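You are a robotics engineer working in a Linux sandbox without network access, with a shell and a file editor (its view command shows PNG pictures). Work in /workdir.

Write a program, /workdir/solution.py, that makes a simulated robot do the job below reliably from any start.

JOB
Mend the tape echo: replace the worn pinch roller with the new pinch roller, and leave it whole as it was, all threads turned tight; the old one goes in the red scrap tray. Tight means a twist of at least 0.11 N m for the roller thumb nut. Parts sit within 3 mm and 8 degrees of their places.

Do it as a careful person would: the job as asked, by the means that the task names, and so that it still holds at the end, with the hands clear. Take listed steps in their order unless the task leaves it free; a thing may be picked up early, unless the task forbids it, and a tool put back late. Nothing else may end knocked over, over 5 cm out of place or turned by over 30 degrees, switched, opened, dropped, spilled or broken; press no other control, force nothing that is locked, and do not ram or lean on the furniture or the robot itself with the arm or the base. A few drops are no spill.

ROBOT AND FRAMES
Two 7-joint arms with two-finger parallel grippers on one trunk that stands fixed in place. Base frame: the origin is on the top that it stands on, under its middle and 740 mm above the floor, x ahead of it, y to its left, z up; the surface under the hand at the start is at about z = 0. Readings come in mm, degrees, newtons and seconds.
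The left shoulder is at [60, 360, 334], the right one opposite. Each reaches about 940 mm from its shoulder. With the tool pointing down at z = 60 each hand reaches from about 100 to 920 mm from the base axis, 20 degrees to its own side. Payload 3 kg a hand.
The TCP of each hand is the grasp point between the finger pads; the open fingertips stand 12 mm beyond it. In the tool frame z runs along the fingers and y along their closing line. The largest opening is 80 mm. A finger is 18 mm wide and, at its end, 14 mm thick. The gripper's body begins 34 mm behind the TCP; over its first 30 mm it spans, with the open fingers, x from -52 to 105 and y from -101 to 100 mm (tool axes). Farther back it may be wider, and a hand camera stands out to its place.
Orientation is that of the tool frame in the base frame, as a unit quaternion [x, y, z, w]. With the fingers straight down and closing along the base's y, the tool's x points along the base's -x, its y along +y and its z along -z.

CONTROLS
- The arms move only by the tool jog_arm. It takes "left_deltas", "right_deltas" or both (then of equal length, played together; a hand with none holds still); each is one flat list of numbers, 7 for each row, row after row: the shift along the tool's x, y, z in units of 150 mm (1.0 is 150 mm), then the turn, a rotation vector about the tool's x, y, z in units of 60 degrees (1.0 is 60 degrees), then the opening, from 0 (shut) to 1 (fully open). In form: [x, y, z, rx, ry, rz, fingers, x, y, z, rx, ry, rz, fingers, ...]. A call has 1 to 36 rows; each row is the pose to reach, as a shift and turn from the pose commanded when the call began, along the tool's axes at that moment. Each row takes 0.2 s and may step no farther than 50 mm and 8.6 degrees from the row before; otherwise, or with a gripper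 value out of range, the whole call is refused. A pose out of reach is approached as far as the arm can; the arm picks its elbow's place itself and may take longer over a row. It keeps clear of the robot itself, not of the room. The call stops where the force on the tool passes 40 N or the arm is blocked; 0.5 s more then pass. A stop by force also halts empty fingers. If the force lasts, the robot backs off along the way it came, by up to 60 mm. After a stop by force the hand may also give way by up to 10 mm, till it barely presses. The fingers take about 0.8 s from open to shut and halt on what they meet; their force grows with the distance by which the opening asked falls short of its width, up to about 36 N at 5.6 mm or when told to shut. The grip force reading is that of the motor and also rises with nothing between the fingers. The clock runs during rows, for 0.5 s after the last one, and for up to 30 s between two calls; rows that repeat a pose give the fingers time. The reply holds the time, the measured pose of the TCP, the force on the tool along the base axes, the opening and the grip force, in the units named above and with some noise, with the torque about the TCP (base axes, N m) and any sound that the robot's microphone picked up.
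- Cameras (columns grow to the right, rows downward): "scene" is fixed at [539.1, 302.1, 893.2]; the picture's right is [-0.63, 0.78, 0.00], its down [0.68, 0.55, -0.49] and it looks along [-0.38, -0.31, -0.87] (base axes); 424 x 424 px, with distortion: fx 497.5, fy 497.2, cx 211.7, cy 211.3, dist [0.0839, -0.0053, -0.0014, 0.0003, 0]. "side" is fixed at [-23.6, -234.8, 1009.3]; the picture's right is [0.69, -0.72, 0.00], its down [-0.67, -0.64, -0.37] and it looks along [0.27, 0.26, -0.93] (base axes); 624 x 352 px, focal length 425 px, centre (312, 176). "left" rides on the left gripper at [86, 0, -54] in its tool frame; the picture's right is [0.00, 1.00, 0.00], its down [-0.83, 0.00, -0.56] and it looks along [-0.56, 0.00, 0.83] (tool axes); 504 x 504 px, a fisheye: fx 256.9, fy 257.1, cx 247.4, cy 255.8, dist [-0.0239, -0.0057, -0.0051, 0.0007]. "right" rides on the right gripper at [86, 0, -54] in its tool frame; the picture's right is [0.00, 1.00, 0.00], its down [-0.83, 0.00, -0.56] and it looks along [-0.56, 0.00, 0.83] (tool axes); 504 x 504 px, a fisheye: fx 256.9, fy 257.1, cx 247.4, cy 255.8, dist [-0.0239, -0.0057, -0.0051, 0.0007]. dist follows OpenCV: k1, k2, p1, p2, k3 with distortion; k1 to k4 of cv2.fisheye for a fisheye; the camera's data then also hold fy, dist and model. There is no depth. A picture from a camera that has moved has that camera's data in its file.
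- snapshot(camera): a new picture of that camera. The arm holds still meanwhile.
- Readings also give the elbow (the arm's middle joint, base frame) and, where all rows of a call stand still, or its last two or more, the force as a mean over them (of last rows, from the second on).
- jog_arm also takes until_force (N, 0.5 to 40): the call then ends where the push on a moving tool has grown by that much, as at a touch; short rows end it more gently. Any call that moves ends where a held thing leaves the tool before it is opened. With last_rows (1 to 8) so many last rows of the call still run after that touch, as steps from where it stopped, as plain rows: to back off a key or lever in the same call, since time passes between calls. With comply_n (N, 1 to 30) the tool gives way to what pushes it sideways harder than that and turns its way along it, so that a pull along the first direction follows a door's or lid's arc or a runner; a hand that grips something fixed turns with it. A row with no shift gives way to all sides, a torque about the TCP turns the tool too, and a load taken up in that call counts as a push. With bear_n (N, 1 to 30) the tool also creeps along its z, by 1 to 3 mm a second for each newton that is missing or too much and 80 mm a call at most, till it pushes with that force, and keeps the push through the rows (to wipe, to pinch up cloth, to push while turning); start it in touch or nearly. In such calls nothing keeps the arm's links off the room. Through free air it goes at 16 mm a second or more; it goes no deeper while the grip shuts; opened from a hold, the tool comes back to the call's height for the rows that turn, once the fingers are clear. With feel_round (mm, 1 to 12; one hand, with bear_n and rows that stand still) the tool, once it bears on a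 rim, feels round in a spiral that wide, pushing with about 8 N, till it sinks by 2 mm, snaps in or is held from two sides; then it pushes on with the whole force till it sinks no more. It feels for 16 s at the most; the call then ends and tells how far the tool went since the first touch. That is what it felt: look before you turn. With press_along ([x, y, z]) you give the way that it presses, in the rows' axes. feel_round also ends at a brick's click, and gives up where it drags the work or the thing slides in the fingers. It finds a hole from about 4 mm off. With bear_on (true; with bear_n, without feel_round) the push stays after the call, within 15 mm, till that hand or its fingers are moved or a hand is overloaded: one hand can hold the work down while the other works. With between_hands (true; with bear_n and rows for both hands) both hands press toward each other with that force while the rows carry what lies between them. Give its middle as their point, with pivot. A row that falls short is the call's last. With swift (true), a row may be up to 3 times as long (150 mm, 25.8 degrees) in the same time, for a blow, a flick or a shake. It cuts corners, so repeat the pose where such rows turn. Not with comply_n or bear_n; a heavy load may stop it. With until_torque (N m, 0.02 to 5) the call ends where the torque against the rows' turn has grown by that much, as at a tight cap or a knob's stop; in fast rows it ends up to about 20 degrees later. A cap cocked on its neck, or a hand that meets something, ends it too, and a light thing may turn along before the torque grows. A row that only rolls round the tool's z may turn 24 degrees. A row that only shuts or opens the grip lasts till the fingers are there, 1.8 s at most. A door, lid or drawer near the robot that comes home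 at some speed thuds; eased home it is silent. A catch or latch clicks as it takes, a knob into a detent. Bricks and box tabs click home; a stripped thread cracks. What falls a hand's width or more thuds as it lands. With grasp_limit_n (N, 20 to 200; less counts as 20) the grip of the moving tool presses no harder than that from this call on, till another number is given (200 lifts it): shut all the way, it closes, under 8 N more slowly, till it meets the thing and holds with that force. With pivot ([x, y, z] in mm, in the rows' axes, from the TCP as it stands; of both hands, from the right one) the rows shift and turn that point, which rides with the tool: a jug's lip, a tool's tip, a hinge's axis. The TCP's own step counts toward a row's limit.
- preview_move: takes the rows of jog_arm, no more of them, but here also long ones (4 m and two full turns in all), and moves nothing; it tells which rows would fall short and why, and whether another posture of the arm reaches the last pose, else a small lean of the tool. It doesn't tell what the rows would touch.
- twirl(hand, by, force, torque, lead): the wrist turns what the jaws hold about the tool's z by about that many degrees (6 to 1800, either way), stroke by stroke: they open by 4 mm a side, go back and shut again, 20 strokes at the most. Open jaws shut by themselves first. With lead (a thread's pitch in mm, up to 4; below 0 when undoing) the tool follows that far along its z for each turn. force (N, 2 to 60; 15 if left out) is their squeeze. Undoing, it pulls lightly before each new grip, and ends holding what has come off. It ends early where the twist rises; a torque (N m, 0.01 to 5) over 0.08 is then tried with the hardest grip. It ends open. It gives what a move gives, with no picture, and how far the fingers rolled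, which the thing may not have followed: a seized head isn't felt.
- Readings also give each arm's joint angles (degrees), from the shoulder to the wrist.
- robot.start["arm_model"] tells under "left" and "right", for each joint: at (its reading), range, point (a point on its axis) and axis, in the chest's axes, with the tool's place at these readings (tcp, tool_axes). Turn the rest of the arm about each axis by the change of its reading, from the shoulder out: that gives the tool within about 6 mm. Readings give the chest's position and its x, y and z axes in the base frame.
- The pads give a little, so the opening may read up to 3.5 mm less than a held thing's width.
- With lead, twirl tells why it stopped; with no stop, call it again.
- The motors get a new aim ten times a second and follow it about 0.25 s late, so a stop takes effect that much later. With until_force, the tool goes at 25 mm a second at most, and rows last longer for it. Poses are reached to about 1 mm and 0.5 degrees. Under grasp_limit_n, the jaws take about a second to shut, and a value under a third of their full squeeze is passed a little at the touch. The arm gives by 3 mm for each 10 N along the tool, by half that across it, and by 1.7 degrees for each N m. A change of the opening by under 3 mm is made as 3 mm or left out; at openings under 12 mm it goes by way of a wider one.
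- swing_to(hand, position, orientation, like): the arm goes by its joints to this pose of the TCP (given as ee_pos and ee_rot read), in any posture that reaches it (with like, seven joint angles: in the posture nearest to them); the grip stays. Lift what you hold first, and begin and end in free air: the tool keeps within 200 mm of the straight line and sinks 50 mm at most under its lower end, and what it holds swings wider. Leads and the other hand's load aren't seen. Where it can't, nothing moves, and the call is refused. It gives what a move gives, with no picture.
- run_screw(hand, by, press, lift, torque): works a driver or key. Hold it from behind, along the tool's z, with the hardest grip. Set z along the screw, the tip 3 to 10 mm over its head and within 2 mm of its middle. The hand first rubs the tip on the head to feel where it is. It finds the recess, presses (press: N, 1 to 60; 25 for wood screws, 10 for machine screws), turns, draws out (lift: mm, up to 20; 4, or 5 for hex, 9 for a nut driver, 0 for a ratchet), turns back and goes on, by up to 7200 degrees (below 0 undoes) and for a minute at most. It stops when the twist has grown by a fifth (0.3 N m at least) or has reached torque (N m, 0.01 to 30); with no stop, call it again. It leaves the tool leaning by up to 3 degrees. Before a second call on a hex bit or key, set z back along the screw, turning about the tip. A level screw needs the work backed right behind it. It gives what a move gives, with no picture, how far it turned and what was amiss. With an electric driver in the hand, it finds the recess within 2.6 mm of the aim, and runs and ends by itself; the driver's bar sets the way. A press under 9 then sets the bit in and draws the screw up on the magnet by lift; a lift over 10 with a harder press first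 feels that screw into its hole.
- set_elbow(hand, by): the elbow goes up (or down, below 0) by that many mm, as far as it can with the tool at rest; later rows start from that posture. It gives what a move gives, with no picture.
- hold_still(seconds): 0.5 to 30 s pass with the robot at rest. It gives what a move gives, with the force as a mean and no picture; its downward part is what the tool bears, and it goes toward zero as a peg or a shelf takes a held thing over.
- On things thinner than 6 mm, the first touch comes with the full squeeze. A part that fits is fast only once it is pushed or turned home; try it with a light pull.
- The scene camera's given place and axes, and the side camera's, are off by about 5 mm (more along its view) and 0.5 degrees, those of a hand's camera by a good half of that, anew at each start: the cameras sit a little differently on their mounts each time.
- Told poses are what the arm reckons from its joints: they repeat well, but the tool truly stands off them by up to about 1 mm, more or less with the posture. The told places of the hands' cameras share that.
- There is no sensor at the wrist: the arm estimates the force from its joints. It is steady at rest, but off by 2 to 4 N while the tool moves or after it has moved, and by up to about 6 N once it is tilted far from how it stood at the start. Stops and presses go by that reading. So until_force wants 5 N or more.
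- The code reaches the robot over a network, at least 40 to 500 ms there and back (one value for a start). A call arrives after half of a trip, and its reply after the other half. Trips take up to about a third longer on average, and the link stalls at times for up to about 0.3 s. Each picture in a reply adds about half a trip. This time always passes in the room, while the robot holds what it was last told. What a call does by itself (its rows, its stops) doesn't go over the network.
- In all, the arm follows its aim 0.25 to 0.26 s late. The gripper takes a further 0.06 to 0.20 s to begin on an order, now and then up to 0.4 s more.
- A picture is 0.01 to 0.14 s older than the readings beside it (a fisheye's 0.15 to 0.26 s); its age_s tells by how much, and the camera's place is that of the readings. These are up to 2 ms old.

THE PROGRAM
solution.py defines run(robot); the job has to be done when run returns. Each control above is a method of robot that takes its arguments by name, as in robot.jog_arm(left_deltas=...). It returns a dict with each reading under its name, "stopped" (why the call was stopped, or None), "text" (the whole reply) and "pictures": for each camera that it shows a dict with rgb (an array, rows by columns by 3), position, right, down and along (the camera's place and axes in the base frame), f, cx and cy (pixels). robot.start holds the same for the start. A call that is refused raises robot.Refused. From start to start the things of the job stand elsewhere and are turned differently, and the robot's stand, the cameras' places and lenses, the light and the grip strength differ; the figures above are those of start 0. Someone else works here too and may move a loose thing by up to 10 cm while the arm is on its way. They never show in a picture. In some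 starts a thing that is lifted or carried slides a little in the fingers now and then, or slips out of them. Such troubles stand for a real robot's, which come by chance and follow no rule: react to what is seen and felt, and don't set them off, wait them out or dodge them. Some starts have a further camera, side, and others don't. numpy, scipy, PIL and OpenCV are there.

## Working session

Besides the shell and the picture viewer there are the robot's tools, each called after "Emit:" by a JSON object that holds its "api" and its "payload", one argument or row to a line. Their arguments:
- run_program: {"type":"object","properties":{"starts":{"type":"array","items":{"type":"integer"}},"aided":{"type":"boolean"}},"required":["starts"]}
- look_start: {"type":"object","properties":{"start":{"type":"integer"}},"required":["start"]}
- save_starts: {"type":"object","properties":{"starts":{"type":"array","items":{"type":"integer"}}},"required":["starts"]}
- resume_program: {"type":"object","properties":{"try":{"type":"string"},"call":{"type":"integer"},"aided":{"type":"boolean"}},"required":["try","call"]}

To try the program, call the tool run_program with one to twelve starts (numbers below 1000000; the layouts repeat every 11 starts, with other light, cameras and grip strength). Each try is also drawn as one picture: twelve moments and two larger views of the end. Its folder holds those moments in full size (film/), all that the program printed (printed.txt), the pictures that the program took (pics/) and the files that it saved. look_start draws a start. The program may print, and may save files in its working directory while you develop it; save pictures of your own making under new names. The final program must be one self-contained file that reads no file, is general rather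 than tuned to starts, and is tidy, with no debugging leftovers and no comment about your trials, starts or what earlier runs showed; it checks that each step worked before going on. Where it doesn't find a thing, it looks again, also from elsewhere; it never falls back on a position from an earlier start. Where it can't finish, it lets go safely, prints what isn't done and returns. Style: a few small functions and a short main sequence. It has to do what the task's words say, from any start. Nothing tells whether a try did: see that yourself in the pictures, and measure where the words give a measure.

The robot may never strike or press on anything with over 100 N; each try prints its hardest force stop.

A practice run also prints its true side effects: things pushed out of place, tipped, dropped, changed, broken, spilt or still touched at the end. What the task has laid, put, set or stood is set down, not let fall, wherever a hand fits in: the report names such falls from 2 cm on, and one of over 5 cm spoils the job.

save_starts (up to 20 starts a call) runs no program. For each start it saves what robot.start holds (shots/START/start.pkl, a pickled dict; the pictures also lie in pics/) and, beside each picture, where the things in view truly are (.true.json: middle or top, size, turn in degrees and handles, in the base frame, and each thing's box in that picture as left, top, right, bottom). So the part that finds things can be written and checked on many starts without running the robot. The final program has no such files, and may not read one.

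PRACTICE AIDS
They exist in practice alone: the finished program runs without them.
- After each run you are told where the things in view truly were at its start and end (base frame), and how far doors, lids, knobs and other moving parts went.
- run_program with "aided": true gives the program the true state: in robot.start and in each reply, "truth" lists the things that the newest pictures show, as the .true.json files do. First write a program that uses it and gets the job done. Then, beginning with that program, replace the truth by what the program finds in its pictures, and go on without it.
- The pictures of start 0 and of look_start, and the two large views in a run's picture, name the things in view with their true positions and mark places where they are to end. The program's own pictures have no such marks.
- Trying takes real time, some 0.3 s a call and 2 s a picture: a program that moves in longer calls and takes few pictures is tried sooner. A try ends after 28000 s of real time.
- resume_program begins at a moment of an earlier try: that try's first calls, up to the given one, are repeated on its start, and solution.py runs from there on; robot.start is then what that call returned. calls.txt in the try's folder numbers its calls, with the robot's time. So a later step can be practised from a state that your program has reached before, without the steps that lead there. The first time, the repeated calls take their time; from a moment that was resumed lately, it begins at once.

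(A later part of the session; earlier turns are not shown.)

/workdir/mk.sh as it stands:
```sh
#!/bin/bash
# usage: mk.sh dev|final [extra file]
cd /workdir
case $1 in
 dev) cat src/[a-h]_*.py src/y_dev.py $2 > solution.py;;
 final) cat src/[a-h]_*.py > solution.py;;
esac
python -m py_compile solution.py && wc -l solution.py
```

```bash
cd /workdir && cut -c1-230 runs/047_start153/log.txt | grep -v "^      T" | tail -75
```

```text
1 t357 rest jog_a l {'left_deltas': 9} [306.2 -43.8 340.7] y12.0 p0.1 op 80.0 g 0.0 F [0.6, -0.4, -0.8] q [ 76 -14 -16 132  -4  62  74]  
2 t360 rest swing l {'position': [340.0, 388.9080000000001, 620.0], 'orientation': [0, 1, 0, 0], 'like': [0, -42, 0, 112, 0, 110, 0]} [339.5 389.2 620.2] y-0.0 p0.0 op 80.0 g 0.1 F [-0.7, -0.7, -1.2] q [  0 -41  -3 112  -2 109  -3
3 t361 grip jog_a l {'left_deltas': 2} [339.8 388.9 620. ] y-0.0 p0.0 op 80.0 g 0.0 F [-0.8, -0.7, -1.4] q [  0 -41  -3 112  -2 109  -3]  
4 snap left calibrate 
      M open finger pads 1 views 2197 score 1.13 [339.5 390.  625.5   0.    0.    0. ]  0.1s
5 t363 rest jog_a r {'right_deltas': 1} [ 339.8 -389.   619.6] y0.1 p-0.1 op 80.0 g 0.0 F [-0.8, 2.2, -1.7] q [ -1 -41  -3 112  -2 109  -3]  
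6 t364 rest swing r {'position': [340.0, -388.692, 620.0], 'orientation': [0, 1, 0, 0], 'like': [0, -42, 0, 112, 0, 110, 0]} [ 339.8 -389.   619.6] y0.1 p-0.1 op 80.0 g 0.1 F [-0.7, 2.3, -1.9] q [ -1 -41  -3 112  -2 109  -3]  
7 t365 grip jog_a r {'right_deltas': 2} [ 339.8 -389.   619.6] y0.1 p-0.1 op 80.0 g 0.0 F [-0.7, 2.3, -1.8] q [ -1 -41  -3 112  -2 109  -3]  
8 snap right calibrate 
      M open finger pads 1 views 2197 score 0.94 [ 336.8 -389.4  618.4    0.1    0.     0. ]  0.1s
9 t366 views_over_table>make_way_for>rest jog_a r {'right_deltas': 1} [ 339.8 -389.   619.7] y0.1 p-0.1 op 80.0 g 0.1 F [-0.7, 2.3, -1.7] q [ -1 -41  -3 112  -2 109  -3]  
10 t367 views_over_table>make_way_for>rest swing r {'position': [340.0, -388.692, 620.0], 'orientation': [0, 1, 0, 0], 'like': [0, -42, 0, 112, 0, 110, 0]} [ 339.8 -389.   619.7] y0.1 p-0.1 op 80.0 g 0.1 F [-0.8, 2.3, -2.0] q [ -1
11 t370 views_over_table jog_a l {'left_deltas': 8} [390.4 300.  399.3] y0.1 p-19.9 op 80.0 g 0.1 F [-0.5, 0.4, 0.2] q [  2 -27   5 133   4  93   6]  
12 snap left views_over_table 
13 t373 views_over_table jog_a l {'left_deltas': 9} [389.7   0.8 399.5] y0.0 p-20.0 op 80.0 g 0.1 F [-0.6, 2.2, 0.0] q [ 15  -4  26 111  15  88  38]  
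14 snap left views_over_table 
15 t375 views_over_table>make_way_for>rest jog_a l {'left_deltas': 1} [389.7   0.8 399.5] y0.0 p-20.0 op 80.0 g 0.2 F [-0.6, 2.2, -0.1] q [ 15  -4  26 111  15  88  38]  
16 t377 views_over_table>make_way_for>rest swing l {'position': [340.0, 388.9080000000001, 620.0], 'orientation': [0, 1, 0, 0], 'like': [0, -42, 0, 112, 0, 110, 0]} [340.5 388.8 620.4] y-0.1 p0.2 op 80.0 g 0.0 F [-0.7, 0.6, -1.1] 
17 t380 views_over_table jog_a r {'right_deltas': 8} [ 390.6 -299.8  400.1] y0.1 p-20.2 op 80.0 g 0.1 F [-1.2, 1.0, 1.2] q [  2 -27   5 133   5  94   6]  
18 snap right views_over_table 
{'tape echo': array([ 289. , -166.5,    0. ,   22. ,    0. ,    0. ]), 'tray': array([199., 195.,   0., -13.,   0.,   0.]), 'leaflet': array([ 467.1, -187.4,    0. ,    2. ,    0. ,    0. ]), 'hood': array([ 355., -310.,    0.,   
   SEARCH worn roller [285. -62.  62.   2.   0.   0.]
19 preview {'right_deltas': 22} ok
20 t381 search>search>views_round>travel jog_a r {'right_deltas': 1} [ 390.6 -299.9  400.2] y0.1 p-20.1 op 80.0 g 0.0 F [-1.3, 0.9, 1.1] q [  2 -27   5 133   5  94   6]  
21 t386 search>search>views_round>travel jog_a r {'right_deltas': 21} [267.1  28.5 198.8] y52.8 p-20.1 op 80.0 g 0.0 F [-1.6, 0.7, 2.8] q [ 27   5  34 132   0  64   9]  
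22 snap right search>search>views_round ('search', 'worn roller', array([285., -62.,  62.,   2.,   0.,   0.]), array([ 289. , -166.5,    0. ,   22. ,    0. ,    0. ]), {'tape echo': array([ 289. , -166.5,    0. ,   22. ,    0. ,  
23 preview {'right_deltas': 8} ok
24 t388 search>search>views_round>travel jog_a r {'right_deltas': 1} [267.4  28.2 199. ] y52.6 p-20.0 op 80.0 g 0.0 F [-1.4, 0.6, 2.7] q [ 27   4  34 133   0  64   9]  
25 t390 search>search>views_round>travel jog_a r {'right_deltas': 7} [378.  -56.9 199.1] y53.1 p-20.1 op 80.0 g 0.0 F [-1.1, 2.4, 1.1] q [ 19   4  26 133  -5  64  -5]  
26 snap right search>search>views_round ('search', 'worn roller', array([285., -62.,  62.,   2.,   0.,   0.]), array([ 289. , -166.5,    0. ,   22. ,    0. ,    0. ]), {'tape echo': array([ 289. , -166.5,    0. ,   22. ,    0. ,  
27 preview {'right_deltas': 7} ok
28 t392 search>search>views_round>travel jog_a r {'right_deltas': 1} [377.8 -56.  199.5] y53.0 p-20.0 op 80.0 g 0.1 F [0.1, 3.0, 0.8] q [ 19   4  26 133  -5  64  -5]  
29 t394 search>search>views_round>travel jog_a r {'right_deltas': 6} [374.7  57.7 200. ] y53.0 p-20.1 op 80.0 g 0.1 F [-0.5, 0.6, 0.5] q [ 26  18  29 115  -9  70   6]  
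30 snap right search>search>views_round ('search', 'worn roller', array([285., -62.,  62.,   2.,   0.,   0.]), array([ 289. , -166.5,    0. ,   22. ,    0. ,    0. ]), {'tape echo': array([ 289. , -166.5,    0. ,   22. ,    0. ,  
      M tape echo 3 views 30000 score 0.89 [ 286.6 -165.8    0.    21.7    0.     0. ] err [-2.3  0.7  0.  -0.3] tilt 0 4.0s
      M worn roller 3 views 60000 score 1.01 [283.8 -60.6  63.4 -35.5  -1.2   1.6] err [-1.2  1.4  1.4  0. ] tilt 0 7.4s
      M worn roller 3 views 3000 score 0.91 [283.5 -60.7  62.   73.7   0.    0. ] err [-1.5  1.3  0.   0. ] tilt 0 0.7s
      M worn roller 3 views 3000 score 0.93 [283.5 -60.8  62.7 -19.3  -1.4   1.4] err [-1.5  1.2  0.7  0. ] tilt 0 0.7s
      M worn roller 3 views 3000 score 0.89 [283.3 -61.8  62.3  -9.7  -7.1   1.6] err [-1.7  0.2  0.3  0. ] tilt 0 0.7s
      M worn roller 3 views 3000 score 0.70 [281.5 -61.7  67.7  19.8 -12.6  29.8] err [-3.5  0.3  5.7  0. ] tilt 0  <<<< 0.7s
      M worn roller 3 views 3000 score 0.64 [282.8 -59.8  69.8 -69.1 -41.6  92.9] err [-2.2  2.2  7.8  0. ] tilt 0  <<<< 0.7s
      M worn roller 3 views 1 score 0.98 [283.5 -60.7  62.   73.7   0.    0. ] err [-1.5  1.3  0.   0. ] tilt 0 0.1s
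31 preview {'right_deltas': 33} ok
   LEG worn roller tray right cost 2.99 [289.3 -59.8  76.   40.    0. ] [199. 195.  18. 120.   0.] [199. 195.   4. -13.   0.   0.] 23.1s
32 t425 take>reach>travel jog_a r {'right_deltas': 1} [375.4  57.8 200.3] y53.0 p-19.9 op 51.0 g 0.0 F [-0.9, 1.9, 0.4] q [ 26  18  29 115  -9  70   6]  
33 t428 take>reach>travel jog_a r {'right_deltas': 9} [289.9 -60.1 145.5] y40.2 p0.1 op 51.0 g 0.0 F [-0.2, 3.1, 0.3] q [ 24  -8  30 160   9  27   6]  
34 t432 take>reach>lower jog_a r {'right_deltas': 16, 'until_force': 12} [289.3 -59.4 105.6] y39.8 p-0.0 op 51.0 g 0.1 F [-0.6, 2.5, 0.7] q [ 22   1  30 160  -2  19  14]  
35 snap right take>find>find ('find', 'worn roller', array([283.5, -60.7,  62. ,  73.7,   0. ,   0. ]), array([ 286.6, -165.8,    0. ,   21.7,    0. ,    0. ]))
      M worn roller 1 views 169 score 0.79 [283.1 -62.3  62.   73.7   0.    0. ] err [-1.9 -0.3  0.   0. ] tilt 0 0.1s
36 t433 take>reach>lower jog_a r {'right_deltas': 1, 'until_force': 12} [288.8 -60.7 105.6] y39.8 p-0.1 op 51.0 g 0.1 F [-0.2, 2.1, 0.0] q [ 22   1  30 160  -1  19  14]  
37 t436 take>lower jog_a r {'right_deltas': 12, 'until_force': 12} [288.7 -62.1  84. ] y39.8 p-0.0 op 51.0 g 0.0 F [0.7, 2.0, -0.8] q [ 22   6  27 160 -10  15  20]  stopped in row 11 (right hand): the force on the tool passed its 
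38 t438 take>grip jog_a r {'right_deltas': 2} [288.7 -62.1  84.1] y39.8 p-0.1 op 36.3 g 39.8 F [0.6, 2.1, -0.5] q [ 22   6  28 160 -10  15  20]  
39 t439 deliver>put>travel jog_a r {'right_deltas': 2} [288.8 -61.6 107.3] y39.7 p-0.0 op 36.3 g 39.7 F [0.2, 1.4, -1.2] q [ 22   0  31 160   0  19  13]  
40 t443 deliver>put>travel jog_a r {'right_deltas': 17} [198.8 195.   37.2] y120.1 p-0.2 op 35.9 g 40.1 F [-0.2, 2.0, 0.2] q [ 43  39  31 119 -38  32 -19]  
41 snap right put>aimed>find>find ('find', 'tray', array([199., 195.,   0., -13.,   0.,   0.]), array([ 286.6, -165.8,    0. ,   21.7,    0. ,    0. ]))
      M tray 1 views 845 score 0.78 [197.5 192.3   0.  -12.5   0.    0. ] err [-1.5 -2.7  0.5] 0.2s
42 t444 deliver>put>travel jog_a r {'right_deltas': 1} [198.6 194.8  38.4] y120.0 p-0.1 op 35.9 g 40.2 F [0.9, 1.3, -0.2] q [ 43  39  31 119 -38  32 -19]  
43 t446 deliver>put>travel jog_a r {'right_deltas': 1} [197.7 192.6  38.1] y120.5 p-0.1 op 35.9 g 40.3 F [0.5, 0.4, -0.5] q [ 43  39  31 119 -38  32 -19]  
44 t448 deliver>put>set_down>lower jog_a r {'right_deltas': 14, 'until_force': 6} [197.3 192.6  25.7] y120.5 p-0.1 op 35.9 g 39.7 F [-1.8, 2.1, 1.5] q [ 44  40  30 119 -39  31 -18]  stopped in row 10 (right hand): the force on the
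45 t450 deliver>put>set_down>lower jog_a r {'right_deltas': 6, 'until_force': 6} [197.6 192.3  25.7] y120.5 p-0.1 op 35.9 g 39.9 F [-1.3, 0.8, 1.1] q [ 44  40  30 119 -39  31 -18]  stopped in row 3 (right hand): the force on the t
46 t451 deliver>let_go>grip jog_a r {'right_deltas': 2} [197.5 192.3  25.6] y120.5 p-0.1 op 50.9 g 0.0 F [-1.4, 1.3, 0.5] q [ 44  40  30 119 -39  31 -18]  
47 t452 deliver>let_go jog_a r {'right_deltas': 4} [198.  192.8  55.7] y120.5 p-0.0 op 50.9 g 0.0 F [-0.3, 1.5, 0.0] q [ 41  37  33 120 -36  34 -21]  
48 t454 deliver>let_go>lift_elbow set_e r {'by': 300} [197.5 192.5  55.9] y120.5 p-0.0 op 50.9 g 0.0 F [0.6, 1.4, -0.2] q [ 59  32  16 121 -17  29 -33]  
49 snap right deliver>find>find ('find', 'worn roller', array([197.6, 192.3,   4. , -13. ,   0. ,   0. ]), array([ 286.6, -165.8,    0. ,   21.7,    0. ,    0. ]))
      M worn roller 1 views 169 score 0.85 [199.2 188.8   4.  -13.    0.    0. ] err [-0.8 -1.2  0.   0. ] tilt 0 0.1s
50 t457 clear_hands>rest jog_a r {'right_deltas': 12} [197.3 191.2 340.5] y120.4 p0.1 op 50.9 g 0.0 F [-0.9, 1.9, -0.2] q [ 52   3  25 114  -2  63 -43]  
51 t460 clear_hands>rest swing r {'position': [340.0, -388.692, 620.0], 'orientation': [0, 1, 0, 0], 'like': [0, -42, 0, 112, 0, 110, 0]} [ 339.9 -388.5  620.1] y-0.1 p0.1 op 50.9 g 0.0 F [-1.2, 0.3, -0.1] q [  0 -41  -3 112  -2 1
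```

```bash
cd /workdir && ./mk.sh final && rm -rf src_048 && cp -r src src_048 && cp solution.py tmp/final_048.py && python -m pyflakes solution.py; awk 'length>135' solution.py | wc -l
```

```text
934 solution.py
0
python3.13: No module named pyflakes
```

Emit:
{"api": "run_program", "payload": {
  "starts": [165,166,167,168,169,170,171,172,173,174,175,176],
  "aided": false
}}

```text
start 165: the program ran to its end; ended at 1037 s after 309 calls; force stops 0; side effects: none; picture: runs/048_start165/film.png
truly, at the start (base frame, mm): tape echo middle [210.0, -76.0, 55.0], turned -102.0 degrees; new pinch roller middle [260.0, -285.0, 8.0], turned 143.0 degrees; green roller hood middle [181.0, -136.0, 101.0], turned -102.0 degrees; red scrap tray inside top [310.0, 207.0, 4.0], turned -76.0 degrees; tape echo leaflet middle [529.0, 24.0, 133.0], turned -91.0 degrees; enamel mug middle [350.0, -550.0, 40.0], turned -102.0 degrees; duct tape middle [520.0, -480.0, 24.0], turned -105.0 degrees; red scrap tray middle [310.0, 207.0, 18.0], turned -76.0 degrees; pen pot middle [510.0, 370.0, 49.0], turned -71.0 degrees
truly, at the end (base frame, mm): tape echo middle [210.0, -76.0, 55.0], turned -102.0 degrees; new pinch roller middle [174.0, -135.0, 84.0], turned 168.0 degrees; green roller hood middle [181.0, -136.0, 101.0], turned -102.0 degrees; worn pinch roller middle [313.0, 209.0, 12.0], turned -103.0 degrees; red scrap tray inside top [311.0, 208.0, 4.0], turned -76.0 degrees

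start 166: the program ran to its end; ended at 757 s after 200 calls; force stops 0; side effects: none; picture: runs/048_start166/film.png
truly, at the start (base frame, mm): tape echo middle [246.0, 23.0, 55.0], turned -74.0 degrees; new pinch roller middle [204.0, -281.0, 8.0], turned 53.0 degrees; green roller hood middle [248.0, -44.0, 101.0], turned -74.0 degrees; red scrap tray inside top [274.0, 339.0, 4.0], turned -101.0 degrees; tape echo leaflet middle [560.0, 70.0, 133.0], turned -89.0 degrees; duct tape middle [520.0, -380.0, 24.0], turned -105.0 degrees; pen pot middle [510.0, 470.0, 49.0], turned -71.0 degrees
truly, at the end (base frame, mm): tape echo middle [246.0, 23.0, 55.0], turned -74.0 degrees; new pinch roller middle [242.0, -45.0, 84.0], turned 53.0 degrees; green roller hood middle [248.0, -44.0, 101.0], turned -74.0 degrees; worn pinch roller middle [279.0, 343.0, 12.0], turned -74.0 degrees; red scrap tray inside top [274.0, 340.0, 4.0], turned -101.0 degrees

start 167: the program ran to its end; ended at 732 s after 199 calls; force stops 1, the hardest at 46 N; side effects: none; picture: runs/048_start167/film.png
truly, at the start (base frame, mm): tape echo middle [271.0, 105.0, 55.0], turned -84.0 degrees; new pinch roller middle [116.0, 8.0, 8.0], turned -71.0 degrees; green roller hood middle [262.0, 39.0, 101.0], turned -84.0 degrees; red scrap tray inside top [246.0, 380.0, 4.0], turned -91.0 degrees; tape echo leaflet middle [513.0, 77.0, 133.0], turned -89.0 degrees; pen pot middle [510.0, 520.0, 49.0], turned -71.0 degrees; red scrap tray middle [246.0, 380.0, 18.0], turned -91.0 degrees; insulating tape middle [330.0, 600.0, 10.0], turned -76.0 degrees
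truly, at the end (base frame, mm): tape echo middle [271.0, 105.0, 55.0], turned -84.0 degrees; new pinch roller middle [256.0, 38.0, 84.0], turned -88.0 degrees; green roller hood middle [262.0, 39.0, 101.0], turned -84.0 degrees; worn pinch roller middle [250.0, 385.0, 12.0], turned -67.0 degrees; red scrap tray inside top [246.0, 380.0, 4.0], turned -91.0 degrees

start 168: the program ran to its end; ended at 919 s after 254 calls; force stops 1, the hardest at 40 N; side effects: none; picture: runs/048_start168/film.png
truly, at the start (base frame, mm): tape echo middle [288.0, -97.0, 55.0], turned -119.0 degrees; new pinch roller middle [431.0, -325.0, 8.0], turned -70.0 degrees; green roller hood middle [243.0, -146.0, 101.0], turned -119.0 degrees; red scrap tray inside top [278.0, 183.0, 4.0], turned -74.0 degrees; tape echo leaflet middle [599.0, -102.0, 133.0], turned -96.0 degrees; pen pot middle [560.0, 320.0, 49.0], turned -71.0 degrees; enamel mug middle [400.0, -600.0, 40.0], turned -102.0 degrees; duct tape middle [570.0, -530.0, 24.0], turned -105.0 degrees; red scrap tray middle [278.0, 183.0, 18.0], turned -74.0 degrees
truly, at the end (base frame, mm): tape echo middle [288.0, -97.0, 55.0], turned -119.0 degrees; new pinch roller middle [237.0, -144.0, 84.0], turned -70.0 degrees; green roller hood middle [243.0, -146.0, 101.0], turned -119.0 degrees; worn pinch roller middle [282.0, 186.0, 12.0], turned -118.0 degrees; red scrap tray inside top [278.0, 184.0, 4.0], turned -74.0 degrees

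start 169: the program ran to its end; ended at 737 s after 224 calls; force stops 0; side effects: none; picture: runs/048_start169/film.png
truly, at the start (base frame, mm): tape echo middle [270.0, 69.0, 55.0], turned -75.0 degrees; new pinch roller middle [172.0, -266.0, 8.0], turned -114.0 degrees; green roller hood middle [272.0, 2.0, 101.0], turned -75.0 degrees; red scrap tray inside top [254.0, 391.0, 4.0], turned -103.0 degrees; tape echo leaflet middle [590.0, 159.0, 133.0], turned -85.0 degrees; duct tape middle [570.0, -330.0, 24.0], turned -105.0 degrees; pen pot middle [560.0, 520.0, 49.0], turned -71.0 degrees; enamel mug middle [400.0, -400.0, 40.0], turned -102.0 degrees; red scrap tray middle [254.0, 391.0, 18.0], turned -103.0 degrees
truly, at the end (base frame, mm): tape echo middle [269.0, 68.0, 55.0], turned -75.0 degrees; new pinch roller middle [265.0, -1.0, 84.0], turned -124.0 degrees; white roller washer middle [264.0, -1.0, 96.0], turned -65.0 degrees; roller thumb nut middle [265.0, -1.0, 107.0], turned 108.0 degrees; green roller hood middle [271.0, 1.0, 101.0], turned -75.0 degrees; worn pinch roller middle [253.0, 392.0, 12.0], turned -74.0 degrees; red scrap tray inside top [254.0, 391.0, 4.0], turned -103.0 degrees

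start 170: the program ran to its end; ended at 758 s after 221 calls; force stops 0; side effects: none; picture: runs/048_start170/film.png
truly, at the start (base frame, mm): tape echo middle [223.0, -35.0, 55.0], turned -92.0 degrees; new pinch roller middle [294.0, -244.0, 8.0], turned -51.0 degrees; green roller hood middle [204.0, -100.0, 101.0], turned -92.0 degrees; red scrap tray inside top [247.0, 264.0, 4.0], turned -108.0 degrees; duct tape middle [570.0, -430.0, 24.0], turned -105.0 degrees; tape echo leaflet middle [483.0, -48.0, 133.0], turned -94.0 degrees; enamel mug middle [400.0, -500.0, 40.0], turned -102.0 degrees; pen pot middle [560.0, 420.0, 49.0], turned -71.0 degrees
truly, at the end (base frame, mm): tape echo middle [222.0, -35.0, 55.0], turned -92.0 degrees; new pinch roller middle [198.0, -100.0, 84.0], turned -26.0 degrees; green roller hood middle [204.0, -100.0, 101.0], turned -92.0 degrees; worn pinch roller middle [252.0, 264.0, 12.0], turned -93.0 degrees; red scrap tray inside top [247.0, 265.0, 4.0], turned -108.0 degrees

start 171: the program ran to its end; ended at 786 s after 215 calls; force stops 0; side effects: none; picture: runs/048_start171/film.png
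truly, at the start (base frame, mm): tape echo middle [214.0, 14.0, 55.0], turned -100.0 degrees; new pinch roller middle [250.0, -244.0, 8.0], turned -177.0 degrees; green roller hood middle [187.0, -48.0, 101.0], turned -100.0 degrees; red scrap tray inside top [211.0, 255.0, 4.0], turned -102.0 degrees; tape echo leaflet middle [509.0, -64.0, 133.0], turned -104.0 degrees; duct tape middle [570.0, -430.0, 24.0], turned -105.0 degrees; enamel mug middle [400.0, -500.0, 40.0], turned -102.0 degrees; pen pot middle [560.0, 420.0, 49.0], turned -71.0 degrees; red scrap tray middle [211.0, 255.0, 18.0], turned -102.0 degrees
truly, at the end (base frame, mm): tape echo middle [213.0, 14.0, 55.0], turned -100.0 degrees; new pinch roller middle [181.0, -47.0, 84.0], turned -170.0 degrees; green roller hood middle [186.0, -47.0, 101.0], turned -100.0 degrees; worn pinch roller middle [210.0, 256.0, 12.0], turned -101.0 degrees; red scrap tray inside top [211.0, 256.0, 4.0], turned -102.0 degrees

start 172: the program ran to its end; ended at 789 s after 234 calls; force stops 0; side effects: none; picture: runs/048_start172/film.png
truly, at the start (base frame, mm): tape echo middle [294.0, -243.0, 55.0], turned -85.0 degrees; new pinch roller middle [206.0, -556.0, 8.0], turned 21.0 degrees; green roller hood middle [283.0, -310.0, 101.0], turned -85.0 degrees; red scrap tray inside top [187.0, -2.0, 4.0], turned -63.0 degrees; tape echo leaflet middle [596.0, -281.0, 133.0], turned -90.0 degrees; pen pot middle [560.0, 220.0, 49.0], turned -71.0 degrees
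truly, at the end (base frame, mm): tape echo middle [294.0, -243.0, 55.0], turned -85.0 degrees; new pinch roller middle [277.0, -310.0, 84.0], turned 44.0 degrees; green roller hood middle [283.0, -310.0, 101.0], turned -85.0 degrees; worn pinch roller middle [190.0, -5.0, 12.0], turned -84.0 degrees; red scrap tray inside top [187.0, -2.0, 4.0], turned -63.0 degrees

start 173: the program ran to its end; ended at 815 s after 250 calls; force stops 0; side effects: none; picture: runs/048_start173/film.png
truly, at the start (base frame, mm): tape echo middle [265.0, 26.0, 55.0], turned -107.0 degrees; new pinch roller middle [381.0, -255.0, 8.0], turned -75.0 degrees; green roller hood middle [231.0, -31.0, 101.0], turned -107.0 degrees; red scrap tray inside top [246.0, 323.0, 4.0], turned -127.0 degrees; tape echo leaflet middle [561.0, 6.0, 133.0], turned -98.0 degrees; duct tape middle [570.0, -380.0, 24.0], turned -105.0 degrees; pen pot middle [560.0, 470.0, 49.0], turned -71.0 degrees; enamel mug middle [400.0, -450.0, 40.0], turned -102.0 degrees
truly, at the end (base frame, mm): tape echo middle [265.0, 26.0, 55.0], turned -107.0 degrees; new pinch roller middle [224.0, -29.0, 84.0], turned -75.0 degrees; green roller hood middle [230.0, -31.0, 101.0], turned -107.0 degrees; worn pinch roller middle [246.0, 323.0, 12.0], turned -106.0 degrees; red scrap tray inside top [246.0, 323.0, 4.0], turned -127.0 degrees

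start 174: the program ran to its end; ended at 741 s after 217 calls; force stops 0; side effects: none; picture: runs/048_start174/film.png
truly, at the start (base frame, mm): tape echo middle [284.0, -148.0, 55.0], turned -82.0 degrees; new pinch roller middle [121.0, -70.0, 8.0], turned 126.0 degrees; green roller hood middle [277.0, -215.0, 101.0], turned -82.0 degrees; red scrap tray inside top [93.0, 150.0, 4.0], turned -92.0 degrees; tape echo leaflet middle [542.0, -30.0, 133.0], turned -87.0 degrees; enamel mug middle [350.0, -550.0, 40.0], turned -102.0 degrees; duct tape middle [520.0, -480.0, 24.0], turned -105.0 degrees
truly, at the end (base frame, mm): tape echo middle [284.0, -148.0, 55.0], turned -82.0 degrees; new pinch roller middle [271.0, -215.0, 84.0], turned 127.0 degrees; green roller hood middle [277.0, -215.0, 101.0], turned -82.0 degrees; worn pinch roller middle [95.0, 153.0, 12.0], turned -82.0 degrees; red scrap tray inside top [93.0, 151.0, 4.0], turned -92.0 degrees

start 175: the program ran to its end; ended at 806 s after 273 calls; force stops 0; side effects: none; picture: runs/048_start175/film.png
truly, at the start (base frame, mm): tape echo middle [285.0, -99.0, 55.0], turned -68.0 degrees; new pinch roller middle [224.0, -381.0, 8.0], turned 20.0 degrees; green roller hood middle [294.0, -165.0, 101.0], turned -68.0 degrees; red scrap tray inside top [199.0, 195.0, 4.0], turned -103.0 degrees; tape echo leaflet middle [563.0, -184.0, 133.0], turned -88.0 degrees; enamel mug middle [350.0, -600.0, 40.0], turned -102.0 degrees; duct tape middle [520.0, -530.0, 24.0], turned -105.0 degrees
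truly, at the end (base frame, mm): tape echo middle [285.0, -99.0, 55.0], turned -68.0 degrees; new pinch roller middle [289.0, -168.0, 84.0], turned 19.0 degrees; green roller hood middle [294.0, -165.0, 101.0], turned -68.0 degrees; worn pinch roller middle [200.0, 195.0, 12.0], turned -69.0 degrees; red scrap tray inside top [199.0, 195.0, 4.0], turned -103.0 degrees

start 176: the program ran to its end; ended at 795 s after 217 calls; force stops 0; side effects: none; picture: runs/048_start176/film.png
truly, at the start (base frame, mm): tape echo middle [210.0, -76.0, 55.0], turned -102.0 degrees; new pinch roller middle [260.0, -285.0, 8.0], turned 143.0 degrees; green roller hood middle [181.0, -136.0, 101.0], turned -102.0 degrees; red scrap tray inside top [310.0, 207.0, 4.0], turned -76.0 degrees; tape echo leaflet middle [529.0, 24.0, 133.0], turned -91.0 degrees; duct tape middle [520.0, -480.0, 24.0], turned -105.0 degrees; enamel mug middle [350.0, -550.0, 40.0], turned -102.0 degrees; pen pot middle [510.0, 370.0, 49.0], turned -71.0 degrees; red scrap tray middle [310.0, 207.0, 18.0], turned -76.0 degrees
truly, at the end (base frame, mm): tape echo middle [210.0, -76.0, 55.0], turned -102.0 degrees; new pinch roller middle [174.0, -135.0, 84.0], turned 163.0 degrees; green roller hood middle [181.0, -136.0, 101.0], turned -102.0 degrees; worn pinch roller middle [311.0, 208.0, 12.0], turned -102.0 degrees; red scrap tray inside top [310.0, 208.0, 4.0], turned -76.0 degrees
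```

```bash
cd /workdir; for d in runs/048_*; do echo "$d: printed=[$(cat $d/printed.txt | head -c 300)] twirls=$(grep -c twirl $d/calls.txt)"; done; ls runs/048_start165; sed -n 1,12p runs/048_start165/calls.txt
```

```text
runs/048_start165: printed=[] twirls=9
runs/048_start166: printed=[] twirls=7
runs/048_start167: printed=[] twirls=7
runs/048_start168: printed=[] twirls=7
runs/048_start169: printed=[] twirls=7
runs/048_start170: printed=[] twirls=7
runs/048_start171: printed=[] twirls=7
runs/048_start172: printed=[] twirls=7
runs/048_start173: printed=[] twirls=7
runs/048_start174: printed=[] twirls=7
runs/048_start175: printed=[] twirls=7
runs/048_start176: printed=[] twirls=8
calls.txt
film
film.png
pics
printed.txt
solution.py
1 0.9 s jog_arm
2 3.9 s swing_to
3 4.2 s snapshot
4 5.4 s jog_arm
5 7.4 s swing_to
6 7.7 s snapshot
7 8.2 s snapshot
8 8.6 s snapshot
9 11.8 s jog_arm
10 12.1 s snapshot
11 15.0 s jog_arm
12 15.3 s snapshot
```

View /workdir/runs/048_start165/film.png

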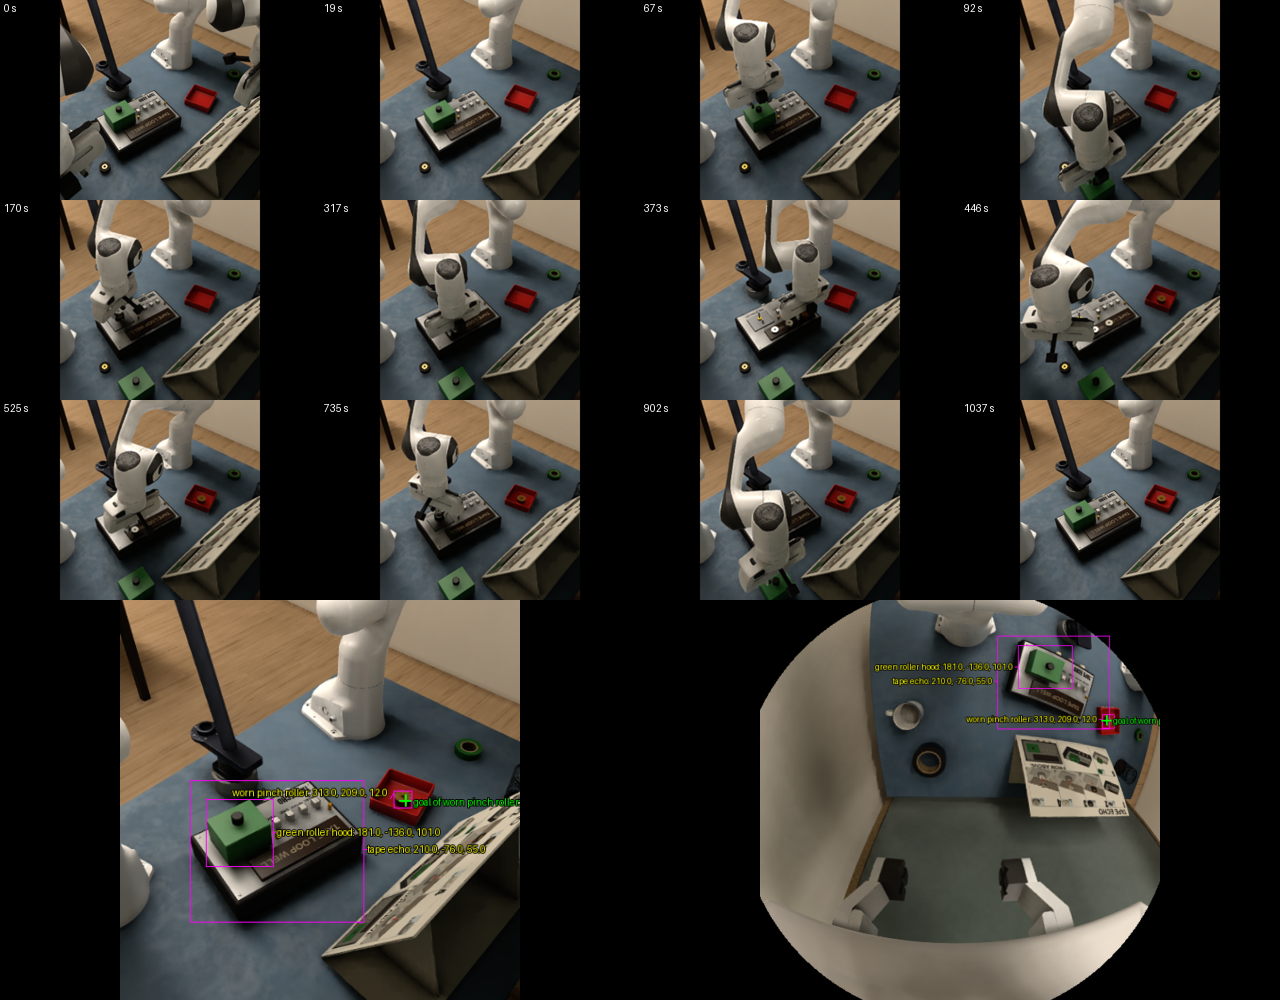

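```bash
cd /workdir && for s in 165 168 173 175 176 172 169 170; do echo "== $s"; python - <<EOF
import re
L=[l.split() for l in open('runs/048_start$s/calls.txt')]
print(''.join({'jog_arm':'.','swing_to':'S','snapshot':'o','twirl':'T','preview_move':'p','set_elbow':'E'}.get(l[3],'?') for l in L))
EOF
done; ls runs/048_start165/pics | head; ls runs/048_start165/pics | wc -l
```

```text
== 165
.So.Sooo.o.o.S.o.Sp....o...........Eop...o...TTTT........Eop...o...........Eop...o...........Eo.Sp....o.....o......Eo.Sp......o.....o.......Eop...o.....o.......Eop...o.....o........Ep..opp..op.Sp...o.Sp....o...T.......Eop.o.....o....T..T..T..T....Eop...o.......Epppp..o.Sp...op..o.Sp....o.....o...........Eo.S
== 168
.So.Sooo.o.o.S.o.Sp....o...........Eop...o...TTT........Eop...o...........Eop...o...........Eo.Sp....o.....o......Eop.....o...........Eo.Sp....o.....o.......Eop...o.....o.......Eop...o.....o....T..T..T..T....Eop...op...op..op..op...o.....o...........Eo.S
== 173
.So.Sooo.o.o.S.o.Sp....o......Ep..op..op..op...o..........Eop...o...TTT........Eop...o...........Eo.Sppp....o...........Eo.Sppppppp....o.....o......Eo.Sp.....o.....o.......Eop...o.....o.......Eop...o.....o....T..T..T..T....Eop...o.....o..........Eo.S
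== 175
.So.Sooo.o.o.S.o.Sp....o...........Eop...o...TTT........Eop....o...........Eop...o...........Eo.Sp....o.....o......Eo.Sppppppppppppppppppppppppppppppppppp......o............Eop...o.....o.......Eop...o.....o.......Eop...o.....o....T..T..T..T....Eop...o.....o............Eo.S
== 176
.So.Sooo.o.o.S.o.Sp....o...........Eop...o...TTTT.......Eop...o...........Eop...o...........Eo.Sp....o.....o......Eo.Sp......o.....o.......Eop...o.....o.......Eop...o.....o....T..T..T..T....Eop...o.....o..........Eo.S
== 172
.So.Sooo.o.o.S.o.Sp....o...........Eop...o...TTT........Eop...o...........Eop...o.....o......Eo.Sp.....op..op..op..op....o...........Eo.Sp....o.....o.......Eop...o.....o......Eop...o.....o....T..T..T..T....Eop...o.....o...........Eo.S
== 169
.So.Sooo.o.o.S.op...o...........Eop...o...TTT.........Eop...o...........Eoppp...o......o......Eo.Sppppppp......o............Eo.Sp....o.....o.......Eop...o.....o......Eop...o.....o....T..T..T..T....Eop...o.....o..........Eo.S
== 170
.So.Sooo.o.o.S.o.Sp....o............Eop....o...TTT........Eop...o...........Eop...o...........Eo.Sp....o.....o......Eo.Sp.....o.....o.......Eop...o.....o.......Eop...o.....o....T..T..T..T....Eop.....o......o..........Eo.S
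000_left.json
000_left.png
000_right.json
000_right.png
000_scene.json
000_scene.png
000_side.json
000_side.png
003_left.json
003_left.png
90
```

```bash
cd /workdir && cat > tmp/m2.py <<'EOF'
import sys, glob, cv2, numpy as np
run, lo, hi = sys.argv[1], int(sys.argv[2]), int(sys.argv[3])
fs = [f for f in sorted(glob.glob(f'runs/{run}/pics/*.png')) if lo <= int(f.split('/')[-1][:3]) <= hi]
ims = []
for f in fs:
    im = cv2.imread(f); im = cv2.resize(im[100:460, 70:430], (400, 400))
    cv2.putText(im, f.split('/')[-1][:-4], (5, 20), 0, 0.6, (0, 255, 255), 2); ims.append(im)
while len(ims) % 4: ims.append(np.zeros((400, 400, 3), np.uint8))
cv2.imwrite('tmp/m2.png', np.vstack([np.hstack(ims[i:i + 4]) for i in range(0, len(ims), 4)]))
print([f.split('/')[-1] for f in fs])
EOF
python tmp/m2.py 048_start165 178 250
```

```text
['186_left.png', '191_left.png', '198_left.png', '212_left.png', '217_left.png', '225_right.png', '234_left.png', '248_left.png']
```

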